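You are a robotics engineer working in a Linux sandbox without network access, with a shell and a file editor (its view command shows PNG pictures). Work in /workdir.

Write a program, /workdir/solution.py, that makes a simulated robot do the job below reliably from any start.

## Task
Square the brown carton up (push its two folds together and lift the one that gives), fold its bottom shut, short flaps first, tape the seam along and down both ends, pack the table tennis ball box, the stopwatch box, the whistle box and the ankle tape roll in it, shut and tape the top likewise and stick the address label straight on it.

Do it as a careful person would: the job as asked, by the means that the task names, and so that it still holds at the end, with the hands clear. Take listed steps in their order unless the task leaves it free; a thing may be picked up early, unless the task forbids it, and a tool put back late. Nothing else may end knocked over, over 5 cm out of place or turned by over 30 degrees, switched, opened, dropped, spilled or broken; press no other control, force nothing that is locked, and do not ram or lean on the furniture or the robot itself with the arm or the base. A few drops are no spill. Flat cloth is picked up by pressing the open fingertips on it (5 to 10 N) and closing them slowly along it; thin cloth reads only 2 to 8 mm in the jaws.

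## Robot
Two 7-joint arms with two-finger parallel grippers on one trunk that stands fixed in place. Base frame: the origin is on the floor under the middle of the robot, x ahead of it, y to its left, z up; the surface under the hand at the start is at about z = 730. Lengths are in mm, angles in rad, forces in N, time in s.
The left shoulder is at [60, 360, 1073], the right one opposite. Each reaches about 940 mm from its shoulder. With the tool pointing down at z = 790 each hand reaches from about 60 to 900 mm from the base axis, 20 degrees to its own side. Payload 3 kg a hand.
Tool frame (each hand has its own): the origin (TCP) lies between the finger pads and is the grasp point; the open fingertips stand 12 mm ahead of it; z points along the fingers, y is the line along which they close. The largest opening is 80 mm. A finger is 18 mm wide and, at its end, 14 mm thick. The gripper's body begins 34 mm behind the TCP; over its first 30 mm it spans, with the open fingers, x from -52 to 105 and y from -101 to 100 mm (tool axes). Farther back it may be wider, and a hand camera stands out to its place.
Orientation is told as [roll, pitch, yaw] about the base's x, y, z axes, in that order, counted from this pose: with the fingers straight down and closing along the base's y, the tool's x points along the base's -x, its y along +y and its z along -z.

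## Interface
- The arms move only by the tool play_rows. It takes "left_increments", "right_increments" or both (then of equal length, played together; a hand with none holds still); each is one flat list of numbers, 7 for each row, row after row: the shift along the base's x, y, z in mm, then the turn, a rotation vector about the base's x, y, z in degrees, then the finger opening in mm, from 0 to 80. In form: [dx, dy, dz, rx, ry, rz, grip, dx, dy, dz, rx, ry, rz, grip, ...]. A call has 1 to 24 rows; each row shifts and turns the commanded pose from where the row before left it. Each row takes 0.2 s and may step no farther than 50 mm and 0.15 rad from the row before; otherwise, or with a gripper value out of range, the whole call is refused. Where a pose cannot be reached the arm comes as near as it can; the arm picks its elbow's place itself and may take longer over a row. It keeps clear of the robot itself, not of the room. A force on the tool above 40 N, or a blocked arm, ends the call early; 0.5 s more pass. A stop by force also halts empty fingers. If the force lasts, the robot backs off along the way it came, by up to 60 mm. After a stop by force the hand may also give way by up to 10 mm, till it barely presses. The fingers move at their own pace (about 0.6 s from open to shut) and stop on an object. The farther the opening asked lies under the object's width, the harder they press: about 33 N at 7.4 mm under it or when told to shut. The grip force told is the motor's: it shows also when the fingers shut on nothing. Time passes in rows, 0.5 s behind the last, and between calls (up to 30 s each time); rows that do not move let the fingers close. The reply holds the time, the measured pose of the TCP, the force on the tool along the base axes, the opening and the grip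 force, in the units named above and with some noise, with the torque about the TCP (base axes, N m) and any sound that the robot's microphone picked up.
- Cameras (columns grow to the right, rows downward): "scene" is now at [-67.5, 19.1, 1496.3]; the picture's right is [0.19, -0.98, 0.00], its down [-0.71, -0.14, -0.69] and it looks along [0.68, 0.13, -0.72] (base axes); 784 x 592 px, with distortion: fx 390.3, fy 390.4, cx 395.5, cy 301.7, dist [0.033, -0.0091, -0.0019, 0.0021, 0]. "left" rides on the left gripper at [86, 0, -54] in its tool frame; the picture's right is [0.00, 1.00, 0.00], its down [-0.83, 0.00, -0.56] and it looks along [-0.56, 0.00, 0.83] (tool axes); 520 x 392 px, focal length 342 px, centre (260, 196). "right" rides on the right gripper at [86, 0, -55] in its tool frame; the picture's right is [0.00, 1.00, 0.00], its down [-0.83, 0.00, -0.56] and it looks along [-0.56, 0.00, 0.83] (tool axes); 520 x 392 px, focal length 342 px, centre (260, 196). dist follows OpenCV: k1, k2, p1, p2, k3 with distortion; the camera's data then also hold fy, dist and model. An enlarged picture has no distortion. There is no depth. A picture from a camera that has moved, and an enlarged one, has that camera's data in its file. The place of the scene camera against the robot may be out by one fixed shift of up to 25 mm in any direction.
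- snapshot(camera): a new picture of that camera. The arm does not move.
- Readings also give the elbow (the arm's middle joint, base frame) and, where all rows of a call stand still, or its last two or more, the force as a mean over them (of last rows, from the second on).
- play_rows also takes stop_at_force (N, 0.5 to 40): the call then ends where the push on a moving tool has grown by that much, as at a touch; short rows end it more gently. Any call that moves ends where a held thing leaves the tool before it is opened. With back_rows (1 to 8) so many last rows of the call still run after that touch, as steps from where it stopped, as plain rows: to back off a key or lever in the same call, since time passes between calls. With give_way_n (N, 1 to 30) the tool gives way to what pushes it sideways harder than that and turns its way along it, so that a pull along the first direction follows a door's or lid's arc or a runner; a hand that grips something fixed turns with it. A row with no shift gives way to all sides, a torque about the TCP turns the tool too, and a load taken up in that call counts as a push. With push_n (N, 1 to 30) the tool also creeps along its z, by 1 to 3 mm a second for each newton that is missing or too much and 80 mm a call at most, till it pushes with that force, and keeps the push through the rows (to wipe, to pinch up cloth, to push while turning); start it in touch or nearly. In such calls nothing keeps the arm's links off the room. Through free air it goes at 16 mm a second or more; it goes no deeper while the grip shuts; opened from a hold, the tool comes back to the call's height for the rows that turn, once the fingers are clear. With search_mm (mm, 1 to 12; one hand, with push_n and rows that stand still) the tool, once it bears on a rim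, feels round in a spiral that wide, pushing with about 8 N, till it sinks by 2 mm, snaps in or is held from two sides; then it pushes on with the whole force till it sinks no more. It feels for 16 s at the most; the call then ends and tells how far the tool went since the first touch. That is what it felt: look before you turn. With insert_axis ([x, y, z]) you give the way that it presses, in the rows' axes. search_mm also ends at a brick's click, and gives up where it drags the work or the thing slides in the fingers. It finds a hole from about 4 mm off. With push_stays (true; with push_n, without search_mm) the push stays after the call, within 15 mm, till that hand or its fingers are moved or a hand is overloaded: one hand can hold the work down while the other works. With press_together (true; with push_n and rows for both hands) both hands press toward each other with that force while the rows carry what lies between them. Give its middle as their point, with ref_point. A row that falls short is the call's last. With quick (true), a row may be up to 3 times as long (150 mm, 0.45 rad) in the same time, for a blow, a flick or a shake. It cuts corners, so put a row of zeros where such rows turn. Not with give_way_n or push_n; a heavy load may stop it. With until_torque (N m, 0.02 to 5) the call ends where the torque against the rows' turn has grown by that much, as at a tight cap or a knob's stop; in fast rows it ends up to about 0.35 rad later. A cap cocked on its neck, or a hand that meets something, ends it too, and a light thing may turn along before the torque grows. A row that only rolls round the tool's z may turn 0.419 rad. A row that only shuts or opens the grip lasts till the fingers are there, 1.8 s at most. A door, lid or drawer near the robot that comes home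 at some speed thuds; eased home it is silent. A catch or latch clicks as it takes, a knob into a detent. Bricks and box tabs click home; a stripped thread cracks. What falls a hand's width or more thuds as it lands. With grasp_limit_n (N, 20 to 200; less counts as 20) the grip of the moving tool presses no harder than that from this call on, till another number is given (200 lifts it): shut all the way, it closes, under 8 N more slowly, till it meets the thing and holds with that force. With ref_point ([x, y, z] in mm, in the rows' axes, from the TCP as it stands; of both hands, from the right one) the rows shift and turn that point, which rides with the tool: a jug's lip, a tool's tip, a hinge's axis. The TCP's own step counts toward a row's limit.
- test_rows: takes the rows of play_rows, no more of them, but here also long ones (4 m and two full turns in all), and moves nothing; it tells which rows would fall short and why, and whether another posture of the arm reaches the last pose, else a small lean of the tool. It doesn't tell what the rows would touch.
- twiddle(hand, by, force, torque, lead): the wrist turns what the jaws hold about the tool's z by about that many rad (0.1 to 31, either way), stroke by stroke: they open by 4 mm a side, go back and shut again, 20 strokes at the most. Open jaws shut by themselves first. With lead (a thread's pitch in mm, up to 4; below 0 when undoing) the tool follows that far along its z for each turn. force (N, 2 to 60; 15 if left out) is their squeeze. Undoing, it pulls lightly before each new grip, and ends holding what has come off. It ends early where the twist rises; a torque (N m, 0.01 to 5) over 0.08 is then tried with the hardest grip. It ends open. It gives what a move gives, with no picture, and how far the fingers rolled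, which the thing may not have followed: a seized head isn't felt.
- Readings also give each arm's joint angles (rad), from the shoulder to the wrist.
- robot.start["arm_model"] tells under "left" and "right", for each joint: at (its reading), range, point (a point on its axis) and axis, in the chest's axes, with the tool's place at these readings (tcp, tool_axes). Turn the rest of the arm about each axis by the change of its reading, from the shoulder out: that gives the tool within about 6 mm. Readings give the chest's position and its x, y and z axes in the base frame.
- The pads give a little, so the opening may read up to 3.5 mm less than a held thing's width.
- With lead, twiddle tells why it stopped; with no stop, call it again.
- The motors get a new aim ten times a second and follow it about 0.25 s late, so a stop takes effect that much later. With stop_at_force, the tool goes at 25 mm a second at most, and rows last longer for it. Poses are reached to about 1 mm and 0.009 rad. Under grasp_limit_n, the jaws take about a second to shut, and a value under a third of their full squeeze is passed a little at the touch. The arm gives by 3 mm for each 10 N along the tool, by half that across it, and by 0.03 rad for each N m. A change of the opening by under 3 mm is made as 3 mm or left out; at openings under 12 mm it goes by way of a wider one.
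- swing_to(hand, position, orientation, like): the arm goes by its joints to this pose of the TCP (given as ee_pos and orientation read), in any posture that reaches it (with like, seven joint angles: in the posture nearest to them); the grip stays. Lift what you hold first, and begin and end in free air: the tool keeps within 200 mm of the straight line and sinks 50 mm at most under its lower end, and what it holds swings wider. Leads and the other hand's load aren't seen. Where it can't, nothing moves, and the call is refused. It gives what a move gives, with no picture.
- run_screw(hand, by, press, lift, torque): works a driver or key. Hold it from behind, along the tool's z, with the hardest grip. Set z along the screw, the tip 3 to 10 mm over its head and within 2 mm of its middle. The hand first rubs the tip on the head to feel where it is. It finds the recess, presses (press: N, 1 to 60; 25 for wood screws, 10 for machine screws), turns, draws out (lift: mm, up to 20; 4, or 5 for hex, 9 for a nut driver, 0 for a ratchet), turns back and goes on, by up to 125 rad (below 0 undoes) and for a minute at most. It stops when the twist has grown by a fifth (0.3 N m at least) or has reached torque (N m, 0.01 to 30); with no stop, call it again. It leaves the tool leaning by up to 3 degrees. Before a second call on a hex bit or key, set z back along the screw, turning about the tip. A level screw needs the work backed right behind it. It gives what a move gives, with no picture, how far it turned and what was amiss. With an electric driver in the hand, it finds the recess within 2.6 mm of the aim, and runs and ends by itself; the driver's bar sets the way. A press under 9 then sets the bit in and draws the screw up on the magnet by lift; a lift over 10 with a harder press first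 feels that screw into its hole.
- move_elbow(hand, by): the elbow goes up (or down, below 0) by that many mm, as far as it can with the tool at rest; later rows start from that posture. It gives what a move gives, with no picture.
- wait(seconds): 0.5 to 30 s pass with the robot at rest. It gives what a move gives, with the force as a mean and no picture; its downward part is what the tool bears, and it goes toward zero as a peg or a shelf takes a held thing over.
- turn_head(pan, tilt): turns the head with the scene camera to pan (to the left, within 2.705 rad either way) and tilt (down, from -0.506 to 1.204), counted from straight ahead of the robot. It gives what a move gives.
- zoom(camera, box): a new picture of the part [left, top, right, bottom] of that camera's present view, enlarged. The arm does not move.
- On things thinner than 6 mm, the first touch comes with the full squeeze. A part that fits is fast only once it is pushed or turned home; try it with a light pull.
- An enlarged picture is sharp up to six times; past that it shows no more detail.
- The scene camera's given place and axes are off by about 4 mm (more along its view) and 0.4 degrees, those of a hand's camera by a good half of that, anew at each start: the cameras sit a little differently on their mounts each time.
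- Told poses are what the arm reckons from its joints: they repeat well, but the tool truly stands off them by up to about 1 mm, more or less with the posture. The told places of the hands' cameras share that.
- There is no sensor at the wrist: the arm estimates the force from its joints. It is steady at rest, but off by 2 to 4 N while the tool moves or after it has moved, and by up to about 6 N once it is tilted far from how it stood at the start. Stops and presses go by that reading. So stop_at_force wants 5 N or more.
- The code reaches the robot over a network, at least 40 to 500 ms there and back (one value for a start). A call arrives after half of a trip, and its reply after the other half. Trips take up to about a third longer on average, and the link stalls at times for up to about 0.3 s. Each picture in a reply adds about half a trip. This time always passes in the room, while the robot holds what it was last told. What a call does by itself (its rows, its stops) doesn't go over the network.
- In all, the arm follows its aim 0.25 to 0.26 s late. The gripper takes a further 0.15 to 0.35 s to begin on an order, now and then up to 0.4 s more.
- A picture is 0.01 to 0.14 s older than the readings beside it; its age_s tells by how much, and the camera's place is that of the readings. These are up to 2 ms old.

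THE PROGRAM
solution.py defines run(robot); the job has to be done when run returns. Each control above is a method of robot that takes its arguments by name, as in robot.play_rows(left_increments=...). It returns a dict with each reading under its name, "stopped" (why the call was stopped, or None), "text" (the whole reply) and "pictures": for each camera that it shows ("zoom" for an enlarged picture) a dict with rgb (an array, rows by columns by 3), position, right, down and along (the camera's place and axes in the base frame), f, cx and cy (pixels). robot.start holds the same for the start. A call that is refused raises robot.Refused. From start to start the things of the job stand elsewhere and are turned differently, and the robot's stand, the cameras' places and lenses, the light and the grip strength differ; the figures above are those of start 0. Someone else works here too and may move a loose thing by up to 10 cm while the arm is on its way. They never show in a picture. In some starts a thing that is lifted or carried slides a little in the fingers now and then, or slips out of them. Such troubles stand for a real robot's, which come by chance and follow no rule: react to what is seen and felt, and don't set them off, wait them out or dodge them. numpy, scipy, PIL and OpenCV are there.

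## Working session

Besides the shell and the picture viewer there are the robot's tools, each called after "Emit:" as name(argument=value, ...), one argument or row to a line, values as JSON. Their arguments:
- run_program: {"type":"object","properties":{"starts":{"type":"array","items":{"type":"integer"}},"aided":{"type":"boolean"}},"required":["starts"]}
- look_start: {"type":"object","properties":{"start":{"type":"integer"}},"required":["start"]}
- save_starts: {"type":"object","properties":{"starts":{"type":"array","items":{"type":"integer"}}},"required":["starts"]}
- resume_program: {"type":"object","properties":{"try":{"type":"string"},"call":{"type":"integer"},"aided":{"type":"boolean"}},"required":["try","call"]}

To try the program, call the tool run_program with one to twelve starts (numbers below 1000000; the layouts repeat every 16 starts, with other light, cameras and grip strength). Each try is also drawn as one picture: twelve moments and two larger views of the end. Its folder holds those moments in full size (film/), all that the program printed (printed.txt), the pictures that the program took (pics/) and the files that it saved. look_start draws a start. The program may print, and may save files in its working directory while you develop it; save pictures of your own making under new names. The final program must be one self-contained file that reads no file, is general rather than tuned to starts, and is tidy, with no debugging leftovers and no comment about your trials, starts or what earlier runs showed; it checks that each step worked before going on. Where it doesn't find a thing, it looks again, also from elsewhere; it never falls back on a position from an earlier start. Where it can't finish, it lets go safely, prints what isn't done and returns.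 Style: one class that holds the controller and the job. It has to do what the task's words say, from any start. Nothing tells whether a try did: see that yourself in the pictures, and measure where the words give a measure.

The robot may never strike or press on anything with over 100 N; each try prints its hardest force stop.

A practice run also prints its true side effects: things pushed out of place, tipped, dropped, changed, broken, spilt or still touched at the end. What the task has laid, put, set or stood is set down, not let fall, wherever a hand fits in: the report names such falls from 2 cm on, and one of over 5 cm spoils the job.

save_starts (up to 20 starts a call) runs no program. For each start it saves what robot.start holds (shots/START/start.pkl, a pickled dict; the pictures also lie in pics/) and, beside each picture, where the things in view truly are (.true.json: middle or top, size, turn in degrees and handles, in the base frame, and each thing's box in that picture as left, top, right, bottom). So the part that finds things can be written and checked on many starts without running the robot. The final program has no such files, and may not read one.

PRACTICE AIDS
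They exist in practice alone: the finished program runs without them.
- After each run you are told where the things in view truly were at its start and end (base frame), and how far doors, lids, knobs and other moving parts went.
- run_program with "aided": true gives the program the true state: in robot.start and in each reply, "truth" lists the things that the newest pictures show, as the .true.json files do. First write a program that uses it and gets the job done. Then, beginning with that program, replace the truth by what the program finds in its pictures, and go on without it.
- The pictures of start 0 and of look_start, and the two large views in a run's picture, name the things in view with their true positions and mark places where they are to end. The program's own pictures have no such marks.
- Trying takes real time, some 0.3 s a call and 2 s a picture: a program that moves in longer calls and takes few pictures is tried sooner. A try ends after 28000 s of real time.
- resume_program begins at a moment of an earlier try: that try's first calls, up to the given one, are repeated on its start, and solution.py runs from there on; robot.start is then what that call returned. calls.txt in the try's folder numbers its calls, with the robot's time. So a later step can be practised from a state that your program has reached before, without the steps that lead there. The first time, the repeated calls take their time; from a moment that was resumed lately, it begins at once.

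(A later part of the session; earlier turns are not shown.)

```bash
cd /workdir && sed -n 520,1000p job.py
```

```text
    # Moving

    def tool(self, hand):
        pose = shift(*self.state[hand + "_ee_pos"])
        pose[:3, :3] = Rotation.from_euler("xyz", self.state[hand + "_orientation"]).as_matrix()
        return pose @ DOWN

    def width(self, hand):
        return self.state[hand + "_gripper_width"]

    def heard(self, sound):
        return any(line.startswith("heard") and sound in line for line in self.state["text"].splitlines())

    def move(self, left=None, right=None, speed=30, hold=0, **options):
        """Lead the hands through waypoints, each a pose or (pose, opening), by at most `speed` mm a row.

        Returns whether stop_at_force ended the move; any other stop is trouble.
        """
        paths = {hand: path if isinstance(path, list) else [path]
                 for hand, path in zip(HANDS, (left, right)) if path is not None}
        rows = {hand: [] for hand in paths}
        for waypoints in zip(*paths.values()):
            steps = []
            for hand, waypoint in zip(paths, waypoints):
                pose, self.grip[hand] = waypoint if isinstance(waypoint, tuple) else (waypoint, self.grip[hand])
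                spin = Rotation.from_matrix(pose[:3, :3] @ self.aim[hand][:3, :3].T).as_rotvec(degrees=True)
                steps.append(np.r_[(pose - self.aim[hand])[:3, 3], spin])
                self.aim[hand] = pose
            count = int(max(max(np.linalg.norm(step[:3]) / speed, np.linalg.norm(step[3:]) / 8) for step in steps)) + 1
            for hand, step in zip(paths, steps):
                rows[hand] += [[*step / count, self.grip[hand]]] * count
        for hand in rows:
            rows[hand] += [[0] * 6 + [self.grip[hand]]] * hold
        while any(rows.values()):
            count = self.rows_at_once(rows)
            if self.play({hand: rows[hand][:count] for hand in rows}, options):
                return True
            rows = {hand: rows[hand][count:] for hand in rows}
        return False

    def rows_at_once(self, rows):
        """Few where the left hand turns, since its elbow then swings out, fastest with the wrist straight."""
        if "left" not in rows:
            return 24
        turned = np.linalg.norm(np.array(rows["left"])[:24, 3:6], axis=1).cumsum()
        most = 9 if abs(self.state["left_joint angles"][5]) < 0.3 else 200 if "right" in rows else 45
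        return max(np.count_nonzero(turned < most), 2)

    def play(self, rows, options):
        if "left" in rows and self.state["left_elbow"][1] > max(ELBOW_LIMIT, self.state["left_ee_pos"][1]):
            self.robot.move_elbow(hand="left", by=100)
        self.state = self.robot.play_rows(
            **{hand + "_increments": np.ravel(rows[hand]).astype(float).tolist() for hand in rows}, **options)
        if self.state["stopped"] or "out of reach" in self.state["text"]:
            self.aim.update({hand: self.tool(hand) for hand in rows})
        return self.check_stop()

    def check_stop(self):
        """Whether the last call ended at a touch that was asked for; any other early end is trouble."""
        stop, text = self.state["stopped"], self.state["text"]
        if "left the tool" in text:
            self.taken_from.clear()
            raise Slipped(stop)
        if "out of reach" in text or stop and "as much as was asked" not in text:
            raise Trouble(stop or "a pose is out of reach")
        return bool(stop)

    def move_both(self, pairs, **options):
        return self.move(*map(list, zip(*pairs)), **options)

    def carry(self, stages):
        """Move both hands through stages of (pairs, speed); go on after one stop, and back out after a second."""
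        way = []
        for pairs, speed in stages:
            for last_try in (False, True):
                try:
                    self.move_both(pairs, speed=speed)
                    way += pairs
                    break
                except Trouble:
                    reached = np.argmin([sum(apart(pose, self.aim[hand]) for (pose, _), hand in zip(pair, HANDS))
                                         for pair in pairs])
                    way, pairs, speed = way + pairs[:reached], pairs[reached:], speed / 2
                    if last_try:
                        for pair in way[::-1]:
                            self.move_both([pair], speed=15)
                        raise

    def set_grip(self, hand, opening, **options):
        self.move(**{hand: (self.aim[hand], opening)}, hold=2, **options)

    def home(self, *hands):
        """Lift the hands straight up and swing them aside, into a posture with the elbows well placed."""
        for hand in hands or HANDS:
            rise = SAFE_HEIGHT - self.aim[hand][2, 3]
            if rise > 5:
                self.move(**{hand: shift(z=rise) @ self.aim[hand]})
        for hand in hands or HANDS:
            if not np.allclose(HOME[hand], self.aim[hand]):
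                self.swing(hand, HOME[hand])

    def swing(self, hand, pose):
        """Take the hand to the pose by its joints, which also passes cleanly through a straight wrist."""
        orientation = Rotation.from_matrix((pose @ DOWN)[:3, :3]).as_euler("xyz").tolist()
        order = partial(self.robot.swing_to, hand=hand, position=pose[:3, 3].tolist(), orientation=orientation,
                        like=HOME_JOINTS)
        try:
            self.state = order()
        except self.robot.Refused:
            self.move(**{hand: pose})
            self.robot.move_elbow(hand=hand, by=200)
            with suppress(self.robot.Refused):
                self.state = order()
        self.aim[hand] = self.tool(hand) if self.state["stopped"] else pose
        self.check_stop()

    def lay_down(self, hand, pose):
        """Lower the hand to the pose, let go of what it holds and draw back."""
        self.move(**{hand: shift(z=30) @ pose}, speed=20)
        self.move(**{hand: pose}, speed=5, stop_at_force=9)
        self.set_grip(hand, min(self.width(hand) + 24, 80))
        del self.taken_from[hand]
        self.move(**{hand: pose @ shift(z=-70)}, speed=15)

    def put_down(self, pose):
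        """Carry what the left hand holds high over the other things and lay it down with the hand at the pose."""
        rise = max(1000 - self.aim["left"][2, 3], 0)
        self.move(left=[shift(z=rise) @ self.aim["left"], shift(z=220) @ pose], speed=20)
        self.lay_down("left", pose)

    def put_gun_back(self):
        """Take the gun, which may hang from the hand, over the carton and aside before laying it down."""
        pose = shift(z=1140 - self.aim["right"][2, 3]) @ self.aim["right"]
        self.move(right=[pose, shift(*(560, -250) - pose[:2, 3]) @ pose, HOME["right"]])
        self.swing("right", shift(z=70) @ self.taken_from["right"])
        self.lay_down("right", self.taken_from["right"])
        self.swing("right", HOME["right"])

    def let_go(self):
        """Free both hands of whatever they touch or hold and take them out of the way."""
        for hand in HANDS[::-1]:
            if hand == "left" and hand in self.taken_from:
                self.put_down(self.taken_from[hand])
            elif hand in self.taken_from and self.width(hand) > 10:
                self.put_gun_back()
            else:
                self.taken_from.pop(hand, None)
                self.set_grip(hand, max(self.grip[hand], 20))
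            self.home(hand)

    # Looking

    def zoom(self, point, half_width):
        """An enlarged picture from the scene camera of the surroundings of a point."""
        view = make_view(self.scene, self.fix)
        size = np.array(view.rgb.shape[1::-1])
        half = size * min(half_width * view.focal / np.linalg.norm(point - view.origin) / size[0], 0.5)
        middle = np.clip(project(view, np.array(point, float)), half, size - half)
        box = np.r_[middle - half, middle + half].astype(int).tolist()
        return self.robot.zoom(camera="scene", box=box)["pictures"]["zoom"]

    def look(self, point=(560, 40, TABLE), half_width=640):
        return make_view(self.zoom(point, half_width), self.fix)

    def wrist_view(self, hand):
        return make_view(self.robot.snapshot(camera=hand)["pictures"][hand])

    def calibrate(self):
        """Find where the scene camera truly is by showing it the black box on each hand."""
        sights = []
        for x, y, z, tilt, azimuth in ((470, 170, 1000, 45, 90), (min(self.front + 330, 640), 110, 890, 55, 60)):
            self.move_both([[shift(x, side * y, z) @ turn("x", -side * tilt) @ upright(side * azimuth)
                             for side in SIDES]])
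            for hand in HANDS:
                picture = self.zoom(apply(self.tool(hand), BLACK_BOX[0]), 125)
                score, place, pixel = fit_black_box(make_view(picture), self.tool(hand))
                if score > 0.3:
                    sights.append((picture, place, pixel))
        self.home()

        def misses(fix):
            return np.concatenate([project(make_view(picture, fix), place) - pixel for picture, place, pixel in sights])

        if len(sights) < 3:
            raise Trouble("the scene camera does not see the hands")
        fix = least_squares(lambda fix: np.r_[misses(fix) / 1.4, fix[:3] / 12, fix[3:] / 0.3], np.zeros(6)).x
        if np.abs(misses(fix)).max() > 8:
            raise Trouble("the scene camera's pictures do not fit the hands")
        self.fix = fix

    def search_views(self):
        """Two wide pictures of the scene, then one from each hand, which also sees behind the carton."""
        yield self.look(), "scene"
        yield self.look(half_width=820), "scene"
        for hand, side in zip(HANDS, SIDES):
            self.swing(hand, shift(min(self.front + 400, 720), side * 200, SAFE_HEIGHT) @ turn("y", 14) @ DOWN)
            view = self.wrist_view(hand)
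            self.home(hand)
            yield view, hand

    def find(self, name, models, least, half_width, reach=15, swing=15):
        """The way in which a thing lies, and its pose; models holds the guess and the shape for each way.

        What is spotted in a wide picture is measured in a close one.
        """
        for view, camera in self.search_views():
            maps = edge_maps(view)
            fits = {}
            for way, (guess, shape) in models.items():
                fits[way] = best_fit(fit_pose(view, maps, shape, pose, reach, swing) for pose in guess(view))
                if fits[way].score > 0 and camera == "scene":
                    close = self.look(fits[way].pose[:3, 3], half_width)
                    fits[way] = fit_pose(close, edge_maps(close), shape, fits[way].pose, 8, min(swing, 4))
            way = max(fits, key=lambda way: fits[way].score)
            if fits[way].score > least:
                return way, fits[way].pose
        raise Unseen(f"the {name} is not to be seen")

    def find_flat(self):
        return self.find("flat carton", {"flat": (guess_flat, partial(block_lines, flat_blocks()))}, 0.3, 300, 5, 2)[1]

    def fit_gun(self, ways, level):
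        models = {way: (partial(guess_gun, GUN_RESTS[way], level), partial(gun_lines, GUN_RESTS[way])) for way in ways}
        way, place = self.find("tape gun", models, 0.45, 300, 15, 8)
        return way, place @ GUN_RESTS[way].pose

    def find_gun(self):
        """How the gun lies, and its pose; if it has slipped out, it may have toppled or left its board."""
        way, pose = self.fit_gun(GUN_RESTS if "tape gun" in self.lifted else ["flat"], BOARD)
        if self.gun_astray(pose) and bare_wood(self.overview, pose @ shift(110)):
            way, pose = self.fit_gun([way], TABLE)
        self.obstacles["tape gun"] = gun_blocks(pose)
        return way, pose

    def gun_astray(self, pose):
        return any(apart(pose @ shift(x), self.first_place.get("tape gun", pose) @ shift(x)) > 35 for x in (0, 200))

    def find_label(self):
        _, pose = self.find("address label", {"flat": (guess_label, partial(box_lines, LABEL_SIZE))}, 0.55, 150)
        self.obstacles["feeder"] = [(pose @ shift(12), (140, 76, 1)), (pose @ shift(25, 0, -52), (118, 120, 48))]
        return pose

    def fit_good(self, ways, level):
        def guess(good, view):
            height = level + good.size[2] / 2
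            if good.colour == "white":
                return guess_roll(view, height, self.front + np.arange(-30, 480, 2.0), np.arange(-500, 660, 2.0))
            return guess_box(view, good.colour, height)

        models = {good: (partial(guess, good), partial(good_lines, good)) for good in ways}
        return self.find(ways[0].name, models, 0.42, 200, 24, 15 * (ways[0].colour != "white"))

    def find_good(self, good):
        """The good as it lies, and its pose; one that has slipped out may have toppled or left its board."""
        may_topple = good.name in self.lifted and good.colour != "white"
        good, pose = self.fit_good([good, toppled(good)] if may_topple else [good], BOARD)
        if bare_wood(self.overview, pose):
            good, pose = self.fit_good([good], TABLE)
        self.obstacles[good.name] = [(pose, good.size)]
        return good, pose

    def upturned(self):
        return self.carton[2, 3] > CREASE_UPRIGHT + 1

    def find_carton(self, folded=(), shear=0):
        """Measure the standing carton, and the angles of the flaps with these numbers, starting from its last pose."""
        lower = 0 if self.upturned() else 90

        def shape(eye):
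            return block_lines(carton_blocks(self.flaps, lower), eye, 9)

        for half_width, reach, swing in ((270, 16, 6 + shear / 2), (520, 120, 45)):
            view = self.look(apply(self.carton, (0, 0, -25)), half_width)
            maps = edge_maps(view)
            fit = fit_pose(view, maps, shape, self.carton, reach, swing, shear * (reach < 100))
            if reach > 100:
                view = self.look(apply(fit.pose, (0, 0, -25)), 270)
                maps = edge_maps(view)
            for index in folded:
                self.flaps[index] = flap_angle(view, maps, fit.pose, self.flaps, lower, index)
            fit = fit_pose(view, maps, shape, fit.pose, 4, 2 + shear / 4, shear)
            if fit.score > 0.34:
                self.carton, self.shear = fit.pose, fit.shear
                return view
        raise Unseen("the carton is not to be seen standing as it should")

    def obstacle_points(self, without=None):
        return np.concatenate([self.clutter] + [block_points(*block) for name, blocks in self.obstacles.items()
                                                if name != without for block in blocks])

    def neighbours(self, name):
        """Points on all that stands up round a thing, the wall and the standing carton too."""
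        wall = grid(range(200, 900, 20), [self.wall - 10], range(750, 1100, 20))
        carton = [block_points(self.carton @ pose, size)
                  for pose, size in carton_blocks(self.flaps, 0 if self.upturned() else 90)]
        points = np.concatenate([wall, *carton, self.obstacle_points(without=name)])
        return points[points[:, 2] > BOARD]

    def roomiest(self, places, pairs_at, wish, enough=15):
        """The place, near the wish, at which the hands keep clearest of all that stands about."""
        points = self.obstacle_points()

        def worth(place):
            room = min(hand_clearance(points, *waypoint) for pair in pairs_at(place) for waypoint in pair)
            return min(room, enough) - 0.02 * np.linalg.norm(place[:2, 3] - wish)

        return max(places, key=worth)

    # Setting the carton up

    def survey(self):
        self.robot.turn_head(pan=0.0, tilt=0.85)
        self.home()
        self.scene = self.robot.snapshot(camera="scene")["pictures"]["scene"]
        self.front = table_front(self.look())
        self.calibrate()

    def take_stock(self):
        """Note what stands where and choose the site at which the carton is worked on."""
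        self.overview = self.look()
        self.front = table_front(self.overview)
        self.wall = table_side(self.overview, self.front)
        self.clutter = table_clutter(self.overview, self.front)
        self.first_place = {"tape gun": self.find_gun(), **{good.name: self.find_good(good)[1] for good in GOODS}}
        self.find_label()
        x = np.clip(585, self.front + 104, self.front + 300)
        sites = [placed(x, y, CREASE_UPTURNED, np.interp(x, (555, 612), (27, 15))) for y in range(-100, 61, 8)]
        self.site = self.roomiest(sites, lambda site: [self.wall_hold(site, part / 6, 0) for part in range(7)],
                                  (x, -20))

    def line_up(self):
        """Slide the flat carton to where there is room for a hand at each fold; returns its pose."""
        places = [placed(self.front + x, y, TABLE, -90) for x in range(140, 201, 12) for y in range(-150, 111, 4)]
        places = [place for place in places if block_clearance(self.clutter, place, FLAT_SIZE) > 0] or places
        goal = self.roomiest(places, lambda flat: [self.fold_hold(flat, 0, 2, -6, 6, 6),
                                                   self.fold_hold(flat, 0, 30, 7, 6, 20)],
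                             (560, self.site[1, 3]), 12)
        points = self.obstacle_points()

        def room(flat):
            return min(hand_clearance(points, *waypoint) for waypoint in self.fold_hold(flat, 0, 2, -6, 6, 6))

        for _ in range(6):
            flat = self.find_flat()
            swing = yaw_of(np.linalg.inv(flat) @ goal)
            if apart(flat, goal) < 15 and abs(swing) < 3 and room(flat) > min(room(goal) - 2.5, 4):
                return flat
            self.drag(self.drag_path(flat, goal, min(1, 56 / max(abs(swing), 1))))
        raise Trouble("the flat carton does not slide into place")

    def make_room(self, flat):
        """Ease the boards a little apart with the flat carton if they leave no room for a finger at each fold."""
        beside = self.clutter[abs(self.clutter[:, 0] - flat[0, 3] + 20) < 30, 1] - flat[1, 3]
        gaps = [(side * beside)[side * beside > 0].min(initial=400) - 190 for side in SIDES]
        if sum(gaps) > self.finger_room:
            return False
        push = min((self.finger_room + 18 - sum(gaps)) / 2, 30)
        self.drag([flat, *(shift(y=side * (gap + push)) @ flat for side, gap in zip(SIDES, gaps)), flat])
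        return True

    def drag_path(self, flat, goal, part):
        """Poses that take the flat carton this part of the way to the goal, round the clutter."""
        swing = yaw_of(np.linalg.inv(flat) @ goal) * part
        offsets = grid(range(-72, 73, 6), range(-48, 49, 6))
        path = [flat]
        for done in np.linspace(0, part, int(abs(swing) / 7) + 3)[1:]:
            wish = between(flat, goal, done)
            places = [shift(*offset) @ wish for offset in offsets if wish[0, 3] + offset[0] > self.front + 90]
            path.append(goal if done == 1 else max(places, key=lambda place: (
                min(block_clearance(self.clutter, place, FLAT_SIZE), 8) - 0.03 * apart(place, wish)
                - 0.02 * apart(place, path[-1]))))
        return path

    def drag(self, path):
        """Press on the flat carton with both hands and slide it along the path."""
        across = turn("z", -yaw_of(between(path[0], path[-1], 0.5)))

        def press(place, height):
            return [(place @ across @ shift(0, side * 108, height) @ upright(side * 90), 0) for side in SIDES]

        self.move_both([press(path[0], 170), press(path[0], 35)])
        self.move_both([press(path[0], 18)], speed=2)
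        self.move_both([press(place, 18) for place in path[1:]], speed=10)
        self.move_both([press(path[-1], 170)])
        self.home()

    @staticmethod
    def fold_pair(pose, reach, squeeze, left_tilt, right_tilt):
        """The hands with their fingertips in two opposite folds, which lie at +reach and -reach from the pose."""
        reach = np.multiply(reach, 1 - squeeze / np.linalg.norm(reach))
        return [(pose @ shift(*side * reach) @ turn("x", -side * tilt) @ upright(side * 90) @ shift(9, 0, -11), 26)
                for side, tilt in zip(SIDES, (left_tilt, right_tilt))]

    def fold_hold(self, flat, long_angle, short_angle, squeeze, left_tilt, right_tilt, rise=0):
        """The hands on the folds of the lying carton, its two lower walls raised by these angles."""
        left = 220 * np.array([0, cos(long_angle), sin(long_angle)])
        right = 160 * np.array([0, -cos(short_angle), sin(short_angle)])
        middle = flat @ turn("z", 90) @ shift(-20, 0, 3.7 + rise + (left + right)[2] / 2)
        return self.fold_pair(middle, (left - right) / 2, squeeze, left_tilt, right_tilt)

    def diamond_hold(self, flat, stand, roll, lift=12, slack=0):
        """The hands on the folds of the opened carton, rolled by this angle on its way to the stand.

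        As they give it slack to spring open, they tip up over the things beside it.
        """
        height = lift + 163.5 * cos(roll) + 151 * sin(roll)
        middle = between(flat @ turn("z", 90) @ shift(-20), stand, roll / 90) @ shift(z=height) @ turn("y", roll)
        pair = self.fold_pair(middle, (0, 77.8, -2.2), 4 - slack, 64 + roll / 6, 88)
        return [(pose @ shift(0, -side * 25, 12) @ turn("x", -side * min(slack, 25)) @ shift(0, side * 25, -12), grip)
                for side, (pose, grip) in zip(SIDES, pair)]

    def square_up(self):
        """Push the folds together, lift the one that gives, bend the corners past square and stand the tube up."""
        self.take_stock()
        flat = self.line_up()
        if self.make_room(flat):
            self.take_stock()
            flat = self.line_up()
        lying = partial(self.fold_hold, flat)
        stands = [shift(self.site[0, 3] + x, y, TABLE) for x in (-15, 0, 15) for y in range(-100, 81, 6)]
        stand = self.roomiest(stands, lambda place: [self.diamond_hold(flat, place, *hold) for hold in (
            (60, 12, 0), (90, 0, 0), (90, 0, 15), (90, 0, 60))], self.site[:2, 3])
        rolled = partial(self.diamond_hold, flat, stand)
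        self.move_both([lying(0, 2, -6, 6, 6, rise) for rise in (150, 60)])
        self.move_both([lying(0, 2, -6, 6, 6)], speed=7)
        if max(self.tool(hand)[2, 3] - self.aim[hand][2, 3] for hand in HANDS) > 2.5:
            self.finger_room = 64
            raise Trouble("the fingers do not get down beside the folds")
        self.carry([
            ([lying(0, angle, squeeze, 6, 6) for angle, squeeze in ((2, -6), (2, 8), (5, 10), (10, 11))], 5),
            ([lying(0, 20, 9, 6, 12), lying(0, 30, 7, 6, 20), lying(0, 40, 6, 6, 25), lying(3, 48, 5, 10, 30)], 10),
            *(([lying(*hold)], 10) for hold in ((8, 56, 4, 20, 35), (14, 64, 4, 32, 42), (19, 71, 3, 42, 42))),
            ([lying(24, 76, 3, 50, 50), lying(30, 81, 3, 56, 56)], 12),
            ([lying(38, 85, 3, 60, 60), lying(46.6, 88.4, 3, 64, 64), lying(46.6, 88.4, 4, 64, 88)], 8),
            ([rolled(roll) for roll in range(0, 91, 9)] + [rolled(90, lift=0)], 17)])
        self.move_both([rolled(90, 0, 12), rolled(90, 0, 25), rolled(90, 0, 60), rolled(90, 20, 80)], speed=8)
        self.move_both([rolled(90, 170, 95)])
        self.home()
        self.carton = placed(*stand[:2, 3], CREASE_UPTURNED, 51)
        self.find_carton(shear=16)

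    def bring_to_site(self):
        """Carry the open carton by its two long flaps to the site, with the seam pointing away from the robot."""
        for _ in range(3):
            self.find_carton(shear=16 * self.upturned())
            start, skew = self.carton, self.shear
            goal = placed(*self.site[:2, 3], start[2, 3], yaw_of(self.site))
            if apart(start, goal) < 12 and abs(yaw_of(start) - yaw_of(goal)) < 3 + abs(skew) / 2:
                return

            def pinch(part, rise, opening):
                lean = skew * (1 - part / 2)
                x, y = 70 + 81.8 * sin(lean), 81.8 * cos(lean)
                return [(between(start, goal, part) @ shift(side * x, side * y, 72 + rise) @ upright(90 - 90 * side),
                         opening) for side in SIDES]

            self.move_both([pinch(0, 80, 36), pinch(0, 30, 36)])
            self.move_both([pinch(0, 0, 36)], speed=15)
            self.move_both([pinch(0, 0, 0)], hold=3, grasp_limit_n=20)
            if min(map(self.width, HANDS)) < 1:
                raise Trouble("the fingers missed a long flap")
            self.move_both([pinch(part, 5, 0) for part in np.linspace(0, 1, 12)] + [pinch(1, 0, 0)], speed=21)
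            self.carton = goal
            self.move_both([pinch(1, 0, 24)], hold=2)
            self.move_both([pinch(1, 70, 24)])
            self.home()
        raise Trouble("the carton does not stay where it is put")

    # Folding

    def fold_short_flaps(self):
        """Stroke each short flap in by its edge, well past level, since it springs back by half."""
        def edge(end, angle, radius=80, press=0.0, beyond=0):
            spot = shift(end * (110 - radius * sin(angle) - beyond), -12, radius * cos(angle) - press)
            return self.carton @ spot @ turn("x", 15) @ upright(90) @ shift(9, 0, -12), 0

        self.find_carton((0, 1), 12 * (self.flaps[0] == 0))
        for index, end in enumerate((-1, 1)):
            if self.flaps[index] > 52:
                continue
```

```bash
cd /workdir && sed -n 1000,1484p job.py
```

```text
                continue
            first = max(int(self.flaps[index]), 0)
            self.move(right=[edge(end, 0, 150), edge(end, first, 90)])
            self.move(right=[edge(end, angle, 80, 3 - angle / 20) for angle in range(first, 91, 5)]
                      + [edge(end, angle, 67, -1.5, 13) for angle in range(95, 126, 5)], speed=10)
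            self.flaps[index] = 62
            self.move(right=[edge(end, angle, 67, -1.5, 13) for angle in (120, 110, 100)]
                      + [edge(end, 90, 85, -20), edge(end, 90, 100, -130)], speed=20)
            self.move(right=shift(0, -90, 20) @ self.aim["right"])
            self.find_carton([index], 6)
            if self.flaps[index] < 50:
                raise Trouble("a short flap did not stay folded")

    def fold_long_flaps(self):
        """Fold the left long flap in while the right hand holds the short ones down, then the right long flap."""
        def holder(x, y, z):
            return self.carton @ shift(x, y, z) @ turn("x", 20) @ upright(90) @ shift(9, 0, -12)

        def left_edge(angle, press):
            spot = shift(-92, 81.5 - 80 * sin(angle), 4 + 80 * cos(angle) - press)
            return self.carton @ spot @ turn("x", -22) @ turn("y", -22) @ upright(90) @ shift(0, -40, -12), 80

        def right_edge(angle, press):
            return self.carton @ shift(0, 80 * sin(angle) - 81.5, 16 + 80 * cos(angle) - press) @ upright(-90), 0

        def stroke(edge, first, last):
            return [edge(angle, 3 - angle / 20) for angle in range(first, last + 1, 5)]

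        def release(edge):
            return [edge(angle, -3) for angle in range(80, 30, -10)] + [edge(30, -70)]

        self.find_carton((2, 3))
        if self.flaps[2] < 32:
            first = max(self.flaps[2], 0)
            self.move(right=[(holder(0, -15, 140), 80), holder(0, -15, 70)], hold=1)
            self.move(right=holder(0, -15, 0), speed=10)
            self.move(left=[left_edge(first, -60), left_edge(first, -6)])
            self.move(left=stroke(left_edge, first, 50), speed=10)
            self.move(right=[holder(10, -25, 130), (holder(40, -130, 160), 0)], speed=20)
            self.move(left=stroke(left_edge, 55, 90), speed=10)
            self.flaps[2] = 44
            self.move(left=release(left_edge), speed=20)
            self.home()
            self.find_carton([2])
        if self.flaps[3] < 32:
            first = max(self.flaps[3], 0)
            self.move(right=[right_edge(first, -50), right_edge(first, -6)])
            self.move(right=stroke(right_edge, first, 90), speed=10)
            self.flaps[3] = 44
            self.move(right=release(right_edge), speed=20)
            self.home()
            self.find_carton([3])
        if min(self.flaps[2:]) < 32:
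            raise Trouble("a long flap did not stay folded")

    # Taping

    def right_gun(self):
        """The pose of the gun lying flat at its place, to which it is brought back if it has fallen."""
        for _ in range(5):
            way, gun = self.find_gun()
            if way == "flat" and not self.gun_astray(gun):
                return gun
            self.fetch_gun(GUN_RESTS[way], gun)
        raise Trouble("the fallen tape gun could not be put right")

    def fetch_gun(self, rest, gun):
        """Lay a fallen gun on its board with the right hand, or first bring it within its reach with the left."""
        points = self.neighbours("tape gun")

        def ease(hand, pose):
            return min(hand_clearance(points, pose, 80), 10) - max(wrist_radius(hand, pose) - WRIST_RANGE[1], 0)

        def handiness(place):
            room = min(block_clearance(some, *block) for some in (points, self.clutter) for block in gun_blocks(place))
            return min(room, 10) + sum(ease(hand, place @ rest.grasp) for hand in HANDS)

        grasps = [gun @ rest.grasp @ turn("x", tilt) for tilt in (0, 10, -10, 20, -20)]
        hand, grasp = max(itertools.product(HANDS[::-1], grasps), key=lambda choice: ease(*choice))
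        goal = self.first_place["tape gun"] @ rest.release
        if hand == "left":
            spots = grid(np.arange(self.front + 75, 700, 25), range(-280, -99, 20), (-40, -20, 0, 20))
            goal = max((placed(x, y, TABLE, yaw) @ rest.pose for x, y, yaw in spots), key=handiness)
            self.move(right=shift(y=-200) @ HOME["right"])
        above, over_goal = (shift(z=SAFE_HEIGHT - pose[2, 3]) @ pose for pose in (grasp, goal @ rest.grasp))
        self.set_grip(hand, 80)
        self.swing(hand, above)
        if not self.move(**{hand: grasp}, speed=10, stop_at_force=14):
            self.set_grip(hand, 0, grasp_limit_n=200)
        if 15 < self.width(hand) < 70:
            self.taken_from[hand] = grasp
            self.move(**{hand: above}, speed=15)
            self.swing(hand, over_goal)
            self.lay_down(hand, goal @ rest.grasp)
        self.home()

    def take_gun(self):
        for _ in range(3):
            gun = self.right_gun()
            grasp = gun_grasp(gun)
            self.set_grip("right", 46)
            self.swing("right", shift(z=60) @ grasp)
            view = self.wrist_view("right")
            handle = top_view(view, colour_mask(view, "red"), gun @ shift(z=14), range(0, 56, 4), (-2, 0, 2))
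            if handle.mean() > 0.5 and not self.move(right=grasp, speed=5, stop_at_force=12):
                self.set_grip("right", 0, grasp_limit_n=200)
                if 18 < self.width("right") < 26:
                    self.taken_from["right"] = gun_grasp(self.first_place["tape gun"])
                    self.lifted.add("tape gun")
                else:
                    self.set_grip("right", 46)
            self.move(right=shift(z=70) @ grasp, speed=10)
            self.swing("right", HOME["right"])
            if "right" in self.taken_from:
                return
        raise Trouble("the tape gun could not be taken")

    def hold_long_flaps(self):
        """Press both long flaps down at the near end, one finger on each, following their arcs."""
        def fingers(angle, press):
            spot = shift(-62, 0, 4 + 66 * cos(angle) + 3.5 * sin(angle) - press)
            opening = 2 * (80 - 66 * sin(angle) + 3.5 * cos(angle)) / cos(27)
            return self.carton @ spot @ turn("z", -27) @ turn("y", -25) @ DOWN @ shift(-9, 0, -12), min(opening, 80)

        self.move(left=[fingers(40, -60), fingers(40, -14)], hold=1)
        self.move(left=[fingers(angle, (angle - 40) / 10) for angle in np.linspace(40, 90, 17)] + [fingers(90, 10)],
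                  speed=10)

    def roller_at(self, x, z, slope):
        """The pose of the right hand with the gun's roller here and its handle rising by the slope."""
        return gun_grasp(self.carton @ shift(x, 0, z) @ turn("y", slope) @ turn("x", 90) @ shift(-234, 34))

    def roll(self, path, speed=8):
        self.move(right=[self.roller_at(*spot) for spot in path], speed=speed)

    def start_tape(self):
        """Press the roller on the far wall till the tape is heard to take hold; returns the x that was needed."""
        for x in range(121, 104, -2):
            self.roll([(x, -40, 84)], 4)
            if self.heard("rip"):
                return x
        raise Trouble("the tape does not take hold")

    def tape_seam(self):
        """Roll one strip up the far wall, along the seam and down the near wall, and cut it on the gun's blade."""
        def steady(x, y, z):
            return self.carton @ shift(x, y, z) @ turn("x", -30) @ upright(90) @ shift(-9, 0, -12), 70

        if min(self.flaps) == 90:
            self.right_gun()
            if self.taped():
                return
        self.take_gun()
        self.find_carton()
        self.hold_long_flaps()
        waiting = self.roller_at(145, 40, 80)
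        self.move(right=[shift(-50, -235, 0) @ waiting, waiting])
        self.roll([(138, -40, 84), (130, -40, 84)], 15)
        x = self.start_tape()
        self.roll([(x - 2, -40, 84), (x - 4, -20, 81), (x - 7, 6, 76), (104, 15.5, 78), (50, 15.5, 80)])
        self.move(left=[self.aim["left"] @ shift(z=-40), steady(-70, 120, 80), steady(0, 60, 35), steady(0, 58, 16)])
        self.move(left=steady(0, 58, -4), speed=3)
        self.roll([(-85, 15.5, 80)])
        self.flaps = [90, 90, 90, 90]
        self.roll([*np.linspace((-85, 15.5, 80), (-105, 16.5, 52), 6), (-121, 15.5, 50), (-127, 9, 48), (-128, 2, 46),
                   (-125, -4, 41), (-120, -5, 34), (-119, -5, 27), (-118, -5, 20), (-114.5, -25, 20)], 14)
        self.roll(np.linspace((-116.5, -28, 26), (-118.5, -34, 51), 7), 10)
        self.roll([(-150, -38, 51), (-180, 50, 80)], 20)
        self.put_gun_back()
        self.move(left=[steady(0, 58, 30), steady(0, 150, 120)])
        self.home()
        if not self.taped():
            raise Trouble("the tape does not cover the seam and both ends")

    def taped(self):
        """Whether the tape covers the seam and both ends; the far one shows only to a hand's camera."""
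        view = self.find_carton()
        self.move(left=[self.carton @ shift(60, 60, 130) @ upright(80), self.carton @ shift(90, 0, 45) @ upright(0)])
        far_view = self.wrist_view("left")
        self.home()
        parts = [taped_part(view, self.carton @ shift(z=6), np.arange(-104, 105, 4.0))] + [
            taped_part(seen, self.carton @ shift(end * 113.5) @ turn("y", 90), np.arange(4, 27, 2.0))
            for seen, end in ((view, -1), (far_view, 1))]
        return min(parts) > 0.8

    # Turning over

    @staticmethod
    def wall_hold(carton, part, squeeze, rise=None):
        """The hands pressing on the long walls of the upturned carton, this part of the way through a half turn."""
        angle = 180 * part
        height = CREASE_UPTURNED - 47 + (CREASE_UPRIGHT + 2 - CREASE_UPTURNED) * part
        if rise is None:
            clear = TABLE + 12 + 160 * sin(angle) + max(131 * cos(angle), -54.5 * cos(angle))
            rise = max(clear - height, 10)
        middle = placed(*carton[:2, 3], height + rise, yaw_of(carton)) @ turn("y", angle)
        pitch = 24 * part - 12
        edge = 8 * np.clip(pitch / 3, -1, 1)
        return [(middle @ shift(0, side * (83.5 - squeeze), -30 - edge) @ turn("x", -side * (90 + pitch))
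                 @ upright(side * 90) @ shift(-edge, 0, -11.5), 70) for side in SIDES]

    def turn_over(self):
        """Stand the carton on its taped bottom."""
        self.find_carton()
        hold = partial(self.wall_hold, self.carton)
        self.move_both([[self.carton @ shift(0, side * 230, 120) @ upright(side * 90) for side in SIDES]])
        self.carry([([hold(0, -30, 120), hold(0, -12, 70), hold(0, -12, 0)], 30),
                    ([hold(0, 5.5, 0), hold(0, 5.5, 12)], 6),
                    ([hold(part, 5.5) for part in np.linspace(0, 1, 24)], 25),
                    ([hold(1, 5.5, 0)], 6)])
        self.carton = shift(z=CREASE_UPRIGHT - CREASE_UPTURNED) @ self.carton
        self.flaps = [0, 0, 0, 0]
        self.move_both([hold(1, -12, 0)], speed=8)
        self.move_both([hold(1, -20, 40), hold(1, -60, 230)])
        self.home()

    # Packing

    @staticmethod
    def plan_grasp(good, pose, points, anywhere=False, leans=(0, -5, 5, -10, 10, 15, 20)):
        """The grasp from above that keeps the hand clearest of the points, as (room, pose, opening).

        Unless it may be anywhere on the good, it is one with which the good fits into the carton. No room is told
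        for a grasp that leans so far that the good would sit askew in the fingers.
        """
        azimuths, half = [(yaw_of(pose) - 40) % 180 + 40], good.size[0] / 2
        offsets = [offset for offset in range(-55, 56, 5)
                   if abs(offset) <= half - 12 and (anywhere or abs(offset + 10) + half < 66)]
        if good.colour == "white":
            azimuths, offsets = range(70, 191, 15), [0]
        tilts = (15, 25, -5, -25) if anywhere else (15,)
        choices = []
        for azimuth, offset, lean, tilt, play in itertools.product(azimuths, offsets, leans, tilts, (26, 20, 14)):
            top = placed(*pose[:3, 3], azimuth - 90) @ shift(0, offset, good.size[2] / 2 - 3)
            grasp = top @ turn("y", lean) @ turn("x", tilt) @ upright(90), good.size[1] + play
            room = min(hand_clearance(points, *grasp), 7)
            cramp = max(WRIST_RANGE[0] - wrist_radius("left", grasp[0]), 0)
            worth = room + 0.1 * (play - abs(lean)) - 0.01 * (abs(tilt - 15) + abs(offset)) - 0.015 * cramp ** 2
            choices.append((worth, (room if lean <= 10 and cramp < 15 else 0, *grasp)))
        return max(choices, key=lambda choice: choice[0])[1]

    def grasp(self, good, pose, anywhere, sure):
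        """Close the left hand on a good; unless its pose is sure, look first. Returns whether the hand holds it."""
        _, grasp, opening = self.plan_grasp(good, pose, self.neighbours(good.name), anywhere)
        self.move(left=(shift(z=190) @ grasp, opening))
        self.move(left=shift(z=32) @ grasp, speed=15)
        if sure or seen_off(self.wrist_view("left"), good, pose) < 12:
            self.move(left=grasp, speed=4, stop_at_force=9)
        if apart(self.aim["left"], grasp) < 6:
            self.set_grip("left", 0, grasp_limit_n=20)
            if -5.5 < self.width("left") - good.size[1] < (7 if anywhere else 3.5):
                self.taken_from["left"] = grasp
                self.lifted.add(good.name)
                return True
            self.set_grip("left", opening)
        return False

    def free_place(self, good, pose, grasp):
        """Where the hand sets a good down to grasp it better: on the bare table or where a good stood at first."""
        points = self.neighbours(good.name)
        lying = placed(0, 0, good.size[2] / 2, yaw_of(pose))
        held = np.linalg.inv(pose) @ grasp
        places = [shift(x, y, TABLE) @ lying
                  for x in np.arange(self.front + 70, 760, 15) for y in np.arange(-200, self.wall - 190, 15)]
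        places = [place for place in places if wrist_radius("left", place) < 720
                  and apart(place, self.carton) > 180 and block_clearance(self.clutter, place, good.size) > 8]
        places += [shift(*self.first_place[other.name][:2, 3], BOARD) @ lying @ shift(x, y) for other in GOODS
                   for x in np.linspace(-0.45, 0.45, 9) * good.size[0] for y in range(-12, 13, 6)]
        for place in sorted(places, key=partial(apart, pose)):
            if (block_clearance(points, place, good.size) > 6
                    and hand_clearance(points, place @ held, good.size[1] + 24) > 2
                    and (place[2, 3] > TABLE + lying[2, 3] or bare_wood(self.overview, place))
                    and self.plan_grasp(good, place, points, leans=[0])[0] > 6.5):
                return place @ held
        return grasp

    def take(self, good):
        """Lift a good; one that is hemmed in is first set down at a free place. Returns the good as it is held."""
        last = np.eye(4)
        for attempt in range(6):
            for other in GOODS[GOODS.index(good) + 1:]:
                with suppress(Unseen):
                    self.find_good(other)
            lying, pose = self.find_good(good)
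            if block_clearance(pose[None, :3, 3], self.carton, (220, 160, 400)) < 0:
                raise Unseen(f"the {good.name} is no longer outside the carton")
            hemmed_in = self.plan_grasp(lying, pose, self.neighbours(good.name))[0] < 4.5 and attempt % 3 < 2
            if self.grasp(lying, pose, anywhere=hemmed_in, sure=apart(pose, last) < 4):
                self.move(left=shift(z=45) @ self.aim["left"], speed=10)
                if not hemmed_in:
                    self.move(left=shift(z=990 - self.aim["left"][2, 3]) @ self.aim["left"])
                    return lying
                self.put_down(self.free_place(lying, pose, self.taken_from["left"]))
            self.home("left")
            last = pose
        raise Trouble(f"the {good.name} could not be taken")

    def inside(self, z, lean=0, x=0, y=-8, tilt=15):
        """A pose of the left hand in the carton's opening, with its body along the seam."""
        spot = shift(x - 69 * sin(lean), y, z - CREASE_UPRIGHT)
        return self.carton @ spot @ turn("y", lean) @ turn("x", tilt) @ upright(90)

    def way_in(self):
        """The way that takes black box, camera and wrist past the edges of the long flaps, one after the other."""
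        return [self.inside(z, y=y, tilt=tilt) for z, y, tilt in (
            (975, -6, 10), (880, -6, 10), (846, -12, 10), (838, -19, 10), (828, -19, 10), (820, -11, 10))]

    def pack(self, good):
        try:
            good = self.take(good)
        except Unseen:
            if good.name not in self.lifted:
                raise
        else:
            self.set_down(good)
        for _ in range(3):
            x = self.packed_at(good)
            if not good.shove or abs(x) - good.size[1] / 2 > 44:
                break
            self.home()
            self.find_carton()
            self.move(left=(self.way_in()[0], 0))
            self.enter()
            self.shove(good)
            self.move(left=self.way_in()[::-1], speed=20)
        self.home()

    def enter(self):
        if self.move(left=self.way_in()[1:], speed=5, stop_at_force=14):
            raise Trouble("the hand does not get past the flaps")

    def set_down(self, good):
        self.find_carton()
        side = -np.sign(good.lean) if good.shove else 0
        self.move(left=self.way_in()[0])
        self.enter()
        lowering = [self.inside(808, y=-11, tilt=12), self.inside(good.height + 10, good.lean, 3 * side),
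                    self.inside(good.height, good.lean, 3 * side)]
        self.move(left=lowering, speed=5, stop_at_force=14)
        height = self.aim["left"][2, 3]
        if height > good.height + 25:
            self.move(left=self.way_in()[::-1], speed=15)
            raise Trouble(f"the {good.name} did not get down into the carton")
        self.set_grip("left", good.size[1] + 20)
        del self.taken_from["left"], self.obstacles[good.name]
        self.move(left=[self.inside(height + 12, good.lean, -side), self.inside(height + 25, good.lean / 2)], speed=10)
        if good.shove:
            self.shove(good)
        self.move(left=self.way_in()[::-1], speed=20)

    def shove(self, good):
        """Push a good toward the end of the carton by opening the fingers beside it."""
        first, last, low = good.shove
        self.move(left=(self.inside(good.height + 25, first), 0), speed=15, hold=3)
        self.aim["left"] = self.tool("left")  # The hand is free here, so this takes out its sag.
        if not self.move(left=self.inside(low, first), speed=5, stop_at_force=12):
            pose = self.inside(low, last, -3 * np.sign(good.lean))
            self.move(left=[(pose, opening) for opening in (0, *range(20, 81, 10))], speed=7, hold=1)
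            self.set_grip("left", 56)

    def packed_at(self, good):
        """Look down into the carton and tell how far along the seam the good lies."""
        self.move(left=(self.way_in()[0], 80))
        view = self.wrist_view("left")
        mask = colour_mask(view if good.colour == "white" else without_glare(view), good.colour)
        xs = np.arange(-110, 111, 2.0)
        rows, _ = np.nonzero(top_view(view, mask, self.carton @ shift(z=-55), xs, np.arange(-80, 81, 2.0)))
        if len(rows) < 100:
            raise Unseen(f"the {good.name} is not to be seen in the carton")
        return np.percentile(xs[rows], (5, 95)).mean()

    # Labelling

    @staticmethod
    def label_pinch(tip, pitch, opening, finger):
        """The left hand with the tip of its upper (1) or lower (-1) finger here, swung aside to spare the wrist."""
        return (tip @ turn("y", pitch - 90) @ upright(90) @ turn("y", 25) @ shift(0, -finger * opening / 2, -12),
                opening)

    def fit_label(self, pose, reach, swing):
        view = self.look(pose[:3, 3], 150)
        return fit_pose(view, edge_maps(view), partial(box_lines, LABEL_SIZE), pose, reach, swing)

    def take_label(self):
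        """Pinch the label's free end, which stands out from the feeder, and peel it off."""
        label = self.find_label()
        end = label @ shift(-57)

        def tips(*spots):
            return [self.label_pinch(end @ shift(x, 0, z), 40, opening, 1) for x, z, opening in spots]

        self.move(left=[self.label_pinch(placed(*apply(end, (-40, 0, 110)), 30), 50, 24, 1), *tips((-20, 60, 24))])
        if self.move(left=tips((-15, 40, 24), (-5, 6, 24), (14, 6, 24), (14, 3, 24)), speed=5, stop_at_force=14):
            raise Trouble("something stands in the way to the label")
        self.move(left=tips((14, 3, 20), (14, 3, 16), (14, 3, 12), (15, 5, 8), (16, 9, 4), (17, 12, 0)), hold=2,
                  grasp_limit_n=20)
        self.lifted.add("address label")
        for waypoint in tips((18, 18, 0), (21, 35, 0), (28, 55, 0), (40, 80, 0), (45, 120, 0)):
            with suppress(Slipped):  # The fingers only shut fully as the label straightens, which can feel like a slip.
                self.move(left=waypoint, speed=6)
        self.taken_from["left"] = tips((17, 12, 0))[0][0]
        self.move(left=self.label_pinch(placed(*apply(end, (20, -20, 170)), 20), 45, 0, 1))
        if self.fit_label(label, 3, 2).score > 0.7:
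            raise Trouble("the label stayed on the feeder")

    def lay_label(self):
        """Lay the label along the left long flap; the right hand pins its far end while the left comes off the glue."""
        self.find_carton()
        try:
            self.take_label()
        except Unseen:
            if "address label" not in self.lifted:  # Once off the feeder, it clings to a finger.
                raise
        aside = shift(60, -120) @ HOME["right"]
        spot = self.carton @ shift(*LABEL_SPOT)

        def tip(x, z, opening=0):
            return self.label_pinch(spot @ shift(x - 61, 0, z), 52, opening, -1)

        def pin(x, y, z):
            return spot @ shift(x, y, z) @ turn("z", 20) @ turn("x", 40) @ upright(90) @ shift(9, 47, -12), 80

        self.move(right=aside)
        self.move(left=[tip(55, 130), tip(55, 90)], speed=25)
        self.move(left=[tip(42, 70), tip(30, 50), tip(22, 30), tip(19, 22)], speed=6)
        self.move(right=[pin(50, -150, 90), pin(45, -30, 22)], speed=25)
        self.move(right=[pin(40, -12, 6), pin(40, -12, -4)], speed=3, hold=1)
        self.move(left=[tip(19, 22, opening) for opening in (4, 8, 12, 16)], hold=2)
        del self.taken_from["left"]
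        self.move(left=[tip(5, 20, 16), tip(-15, 20, 16), tip(-40, 30, 16)], speed=5)
        self.move(right=[pin(42, -16, 12), pin(50, -150, 90), aside], speed=25)
        self.move(left=tip(-40, 100, 16))

    def press_label(self):
        """Press the label on from end to end and see that it lies straight."""
        spot = self.carton @ shift(*LABEL_SPOT)
        self.move(left=(spot @ shift(z=70) @ upright(90), 0))
        for x in (38, 0, -38):
            self.move(left=[spot @ shift(x, 0, z) @ upright(90) for z in (30, 20)], speed=15)
            self.move(left=spot @ shift(x, 0, 7) @ upright(90), speed=3, hold=1)
            self.move(left=spot @ shift(x, 0, 30) @ upright(90))
        self.home()
        self.find_carton()
        fit = self.fit_label(self.carton @ shift(*LABEL_SPOT), 25, 15)
        if fit.score < 0.5 or abs(yaw_of(fit.pose) - yaw_of(self.carton)) > 5:
            raise Trouble("the label is not to be seen straight on the carton")

    # The job

    def work(self):
        steps = [("look the table over", self.survey), ("square the carton up", self.square_up)]
        for end in ("bottom", "top"):
            steps += [(f"set the carton straight for its {end}", self.bring_to_site),
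                      (f"fold the short {end} flaps", self.fold_short_flaps),
                      (f"fold the long {end} flaps", self.fold_long_flaps), (f"tape the {end}", self.tape_seam)]
            if end == "bottom":
                steps += [("turn the carton over", self.turn_over)]
                steps += [(f"pack the {good.name}", partial(self.pack, good)) for good in GOODS]
        steps += [("lay the label on", self.lay_label), ("press the label down", self.press_label)]
        for number, (name, step) in enumerate(steps):
            if not self.persist(name, step):
                print("Not done:", ", ".join(name for name, _ in steps[number:]))
                return
        print("The carton is packed, taped and labelled.")

    def persist(self, name, step):
        """Try a step up to four times, each time with empty hands. Returns whether it worked."""
        for _ in range(4):
            if self.attempt(name, step):
                return True
            if not any(self.attempt("take the hands away", self.let_go) for _ in range(3)) and self.taken_from:
                break
        return False

    def attempt(self, name, step):
        try:
            step()
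        except (Trouble, self.robot.Refused) as trouble:
            print(f"Could not {name}: {trouble}")
            return False
        return True


def run(robot):
    Packer(robot).work()
```

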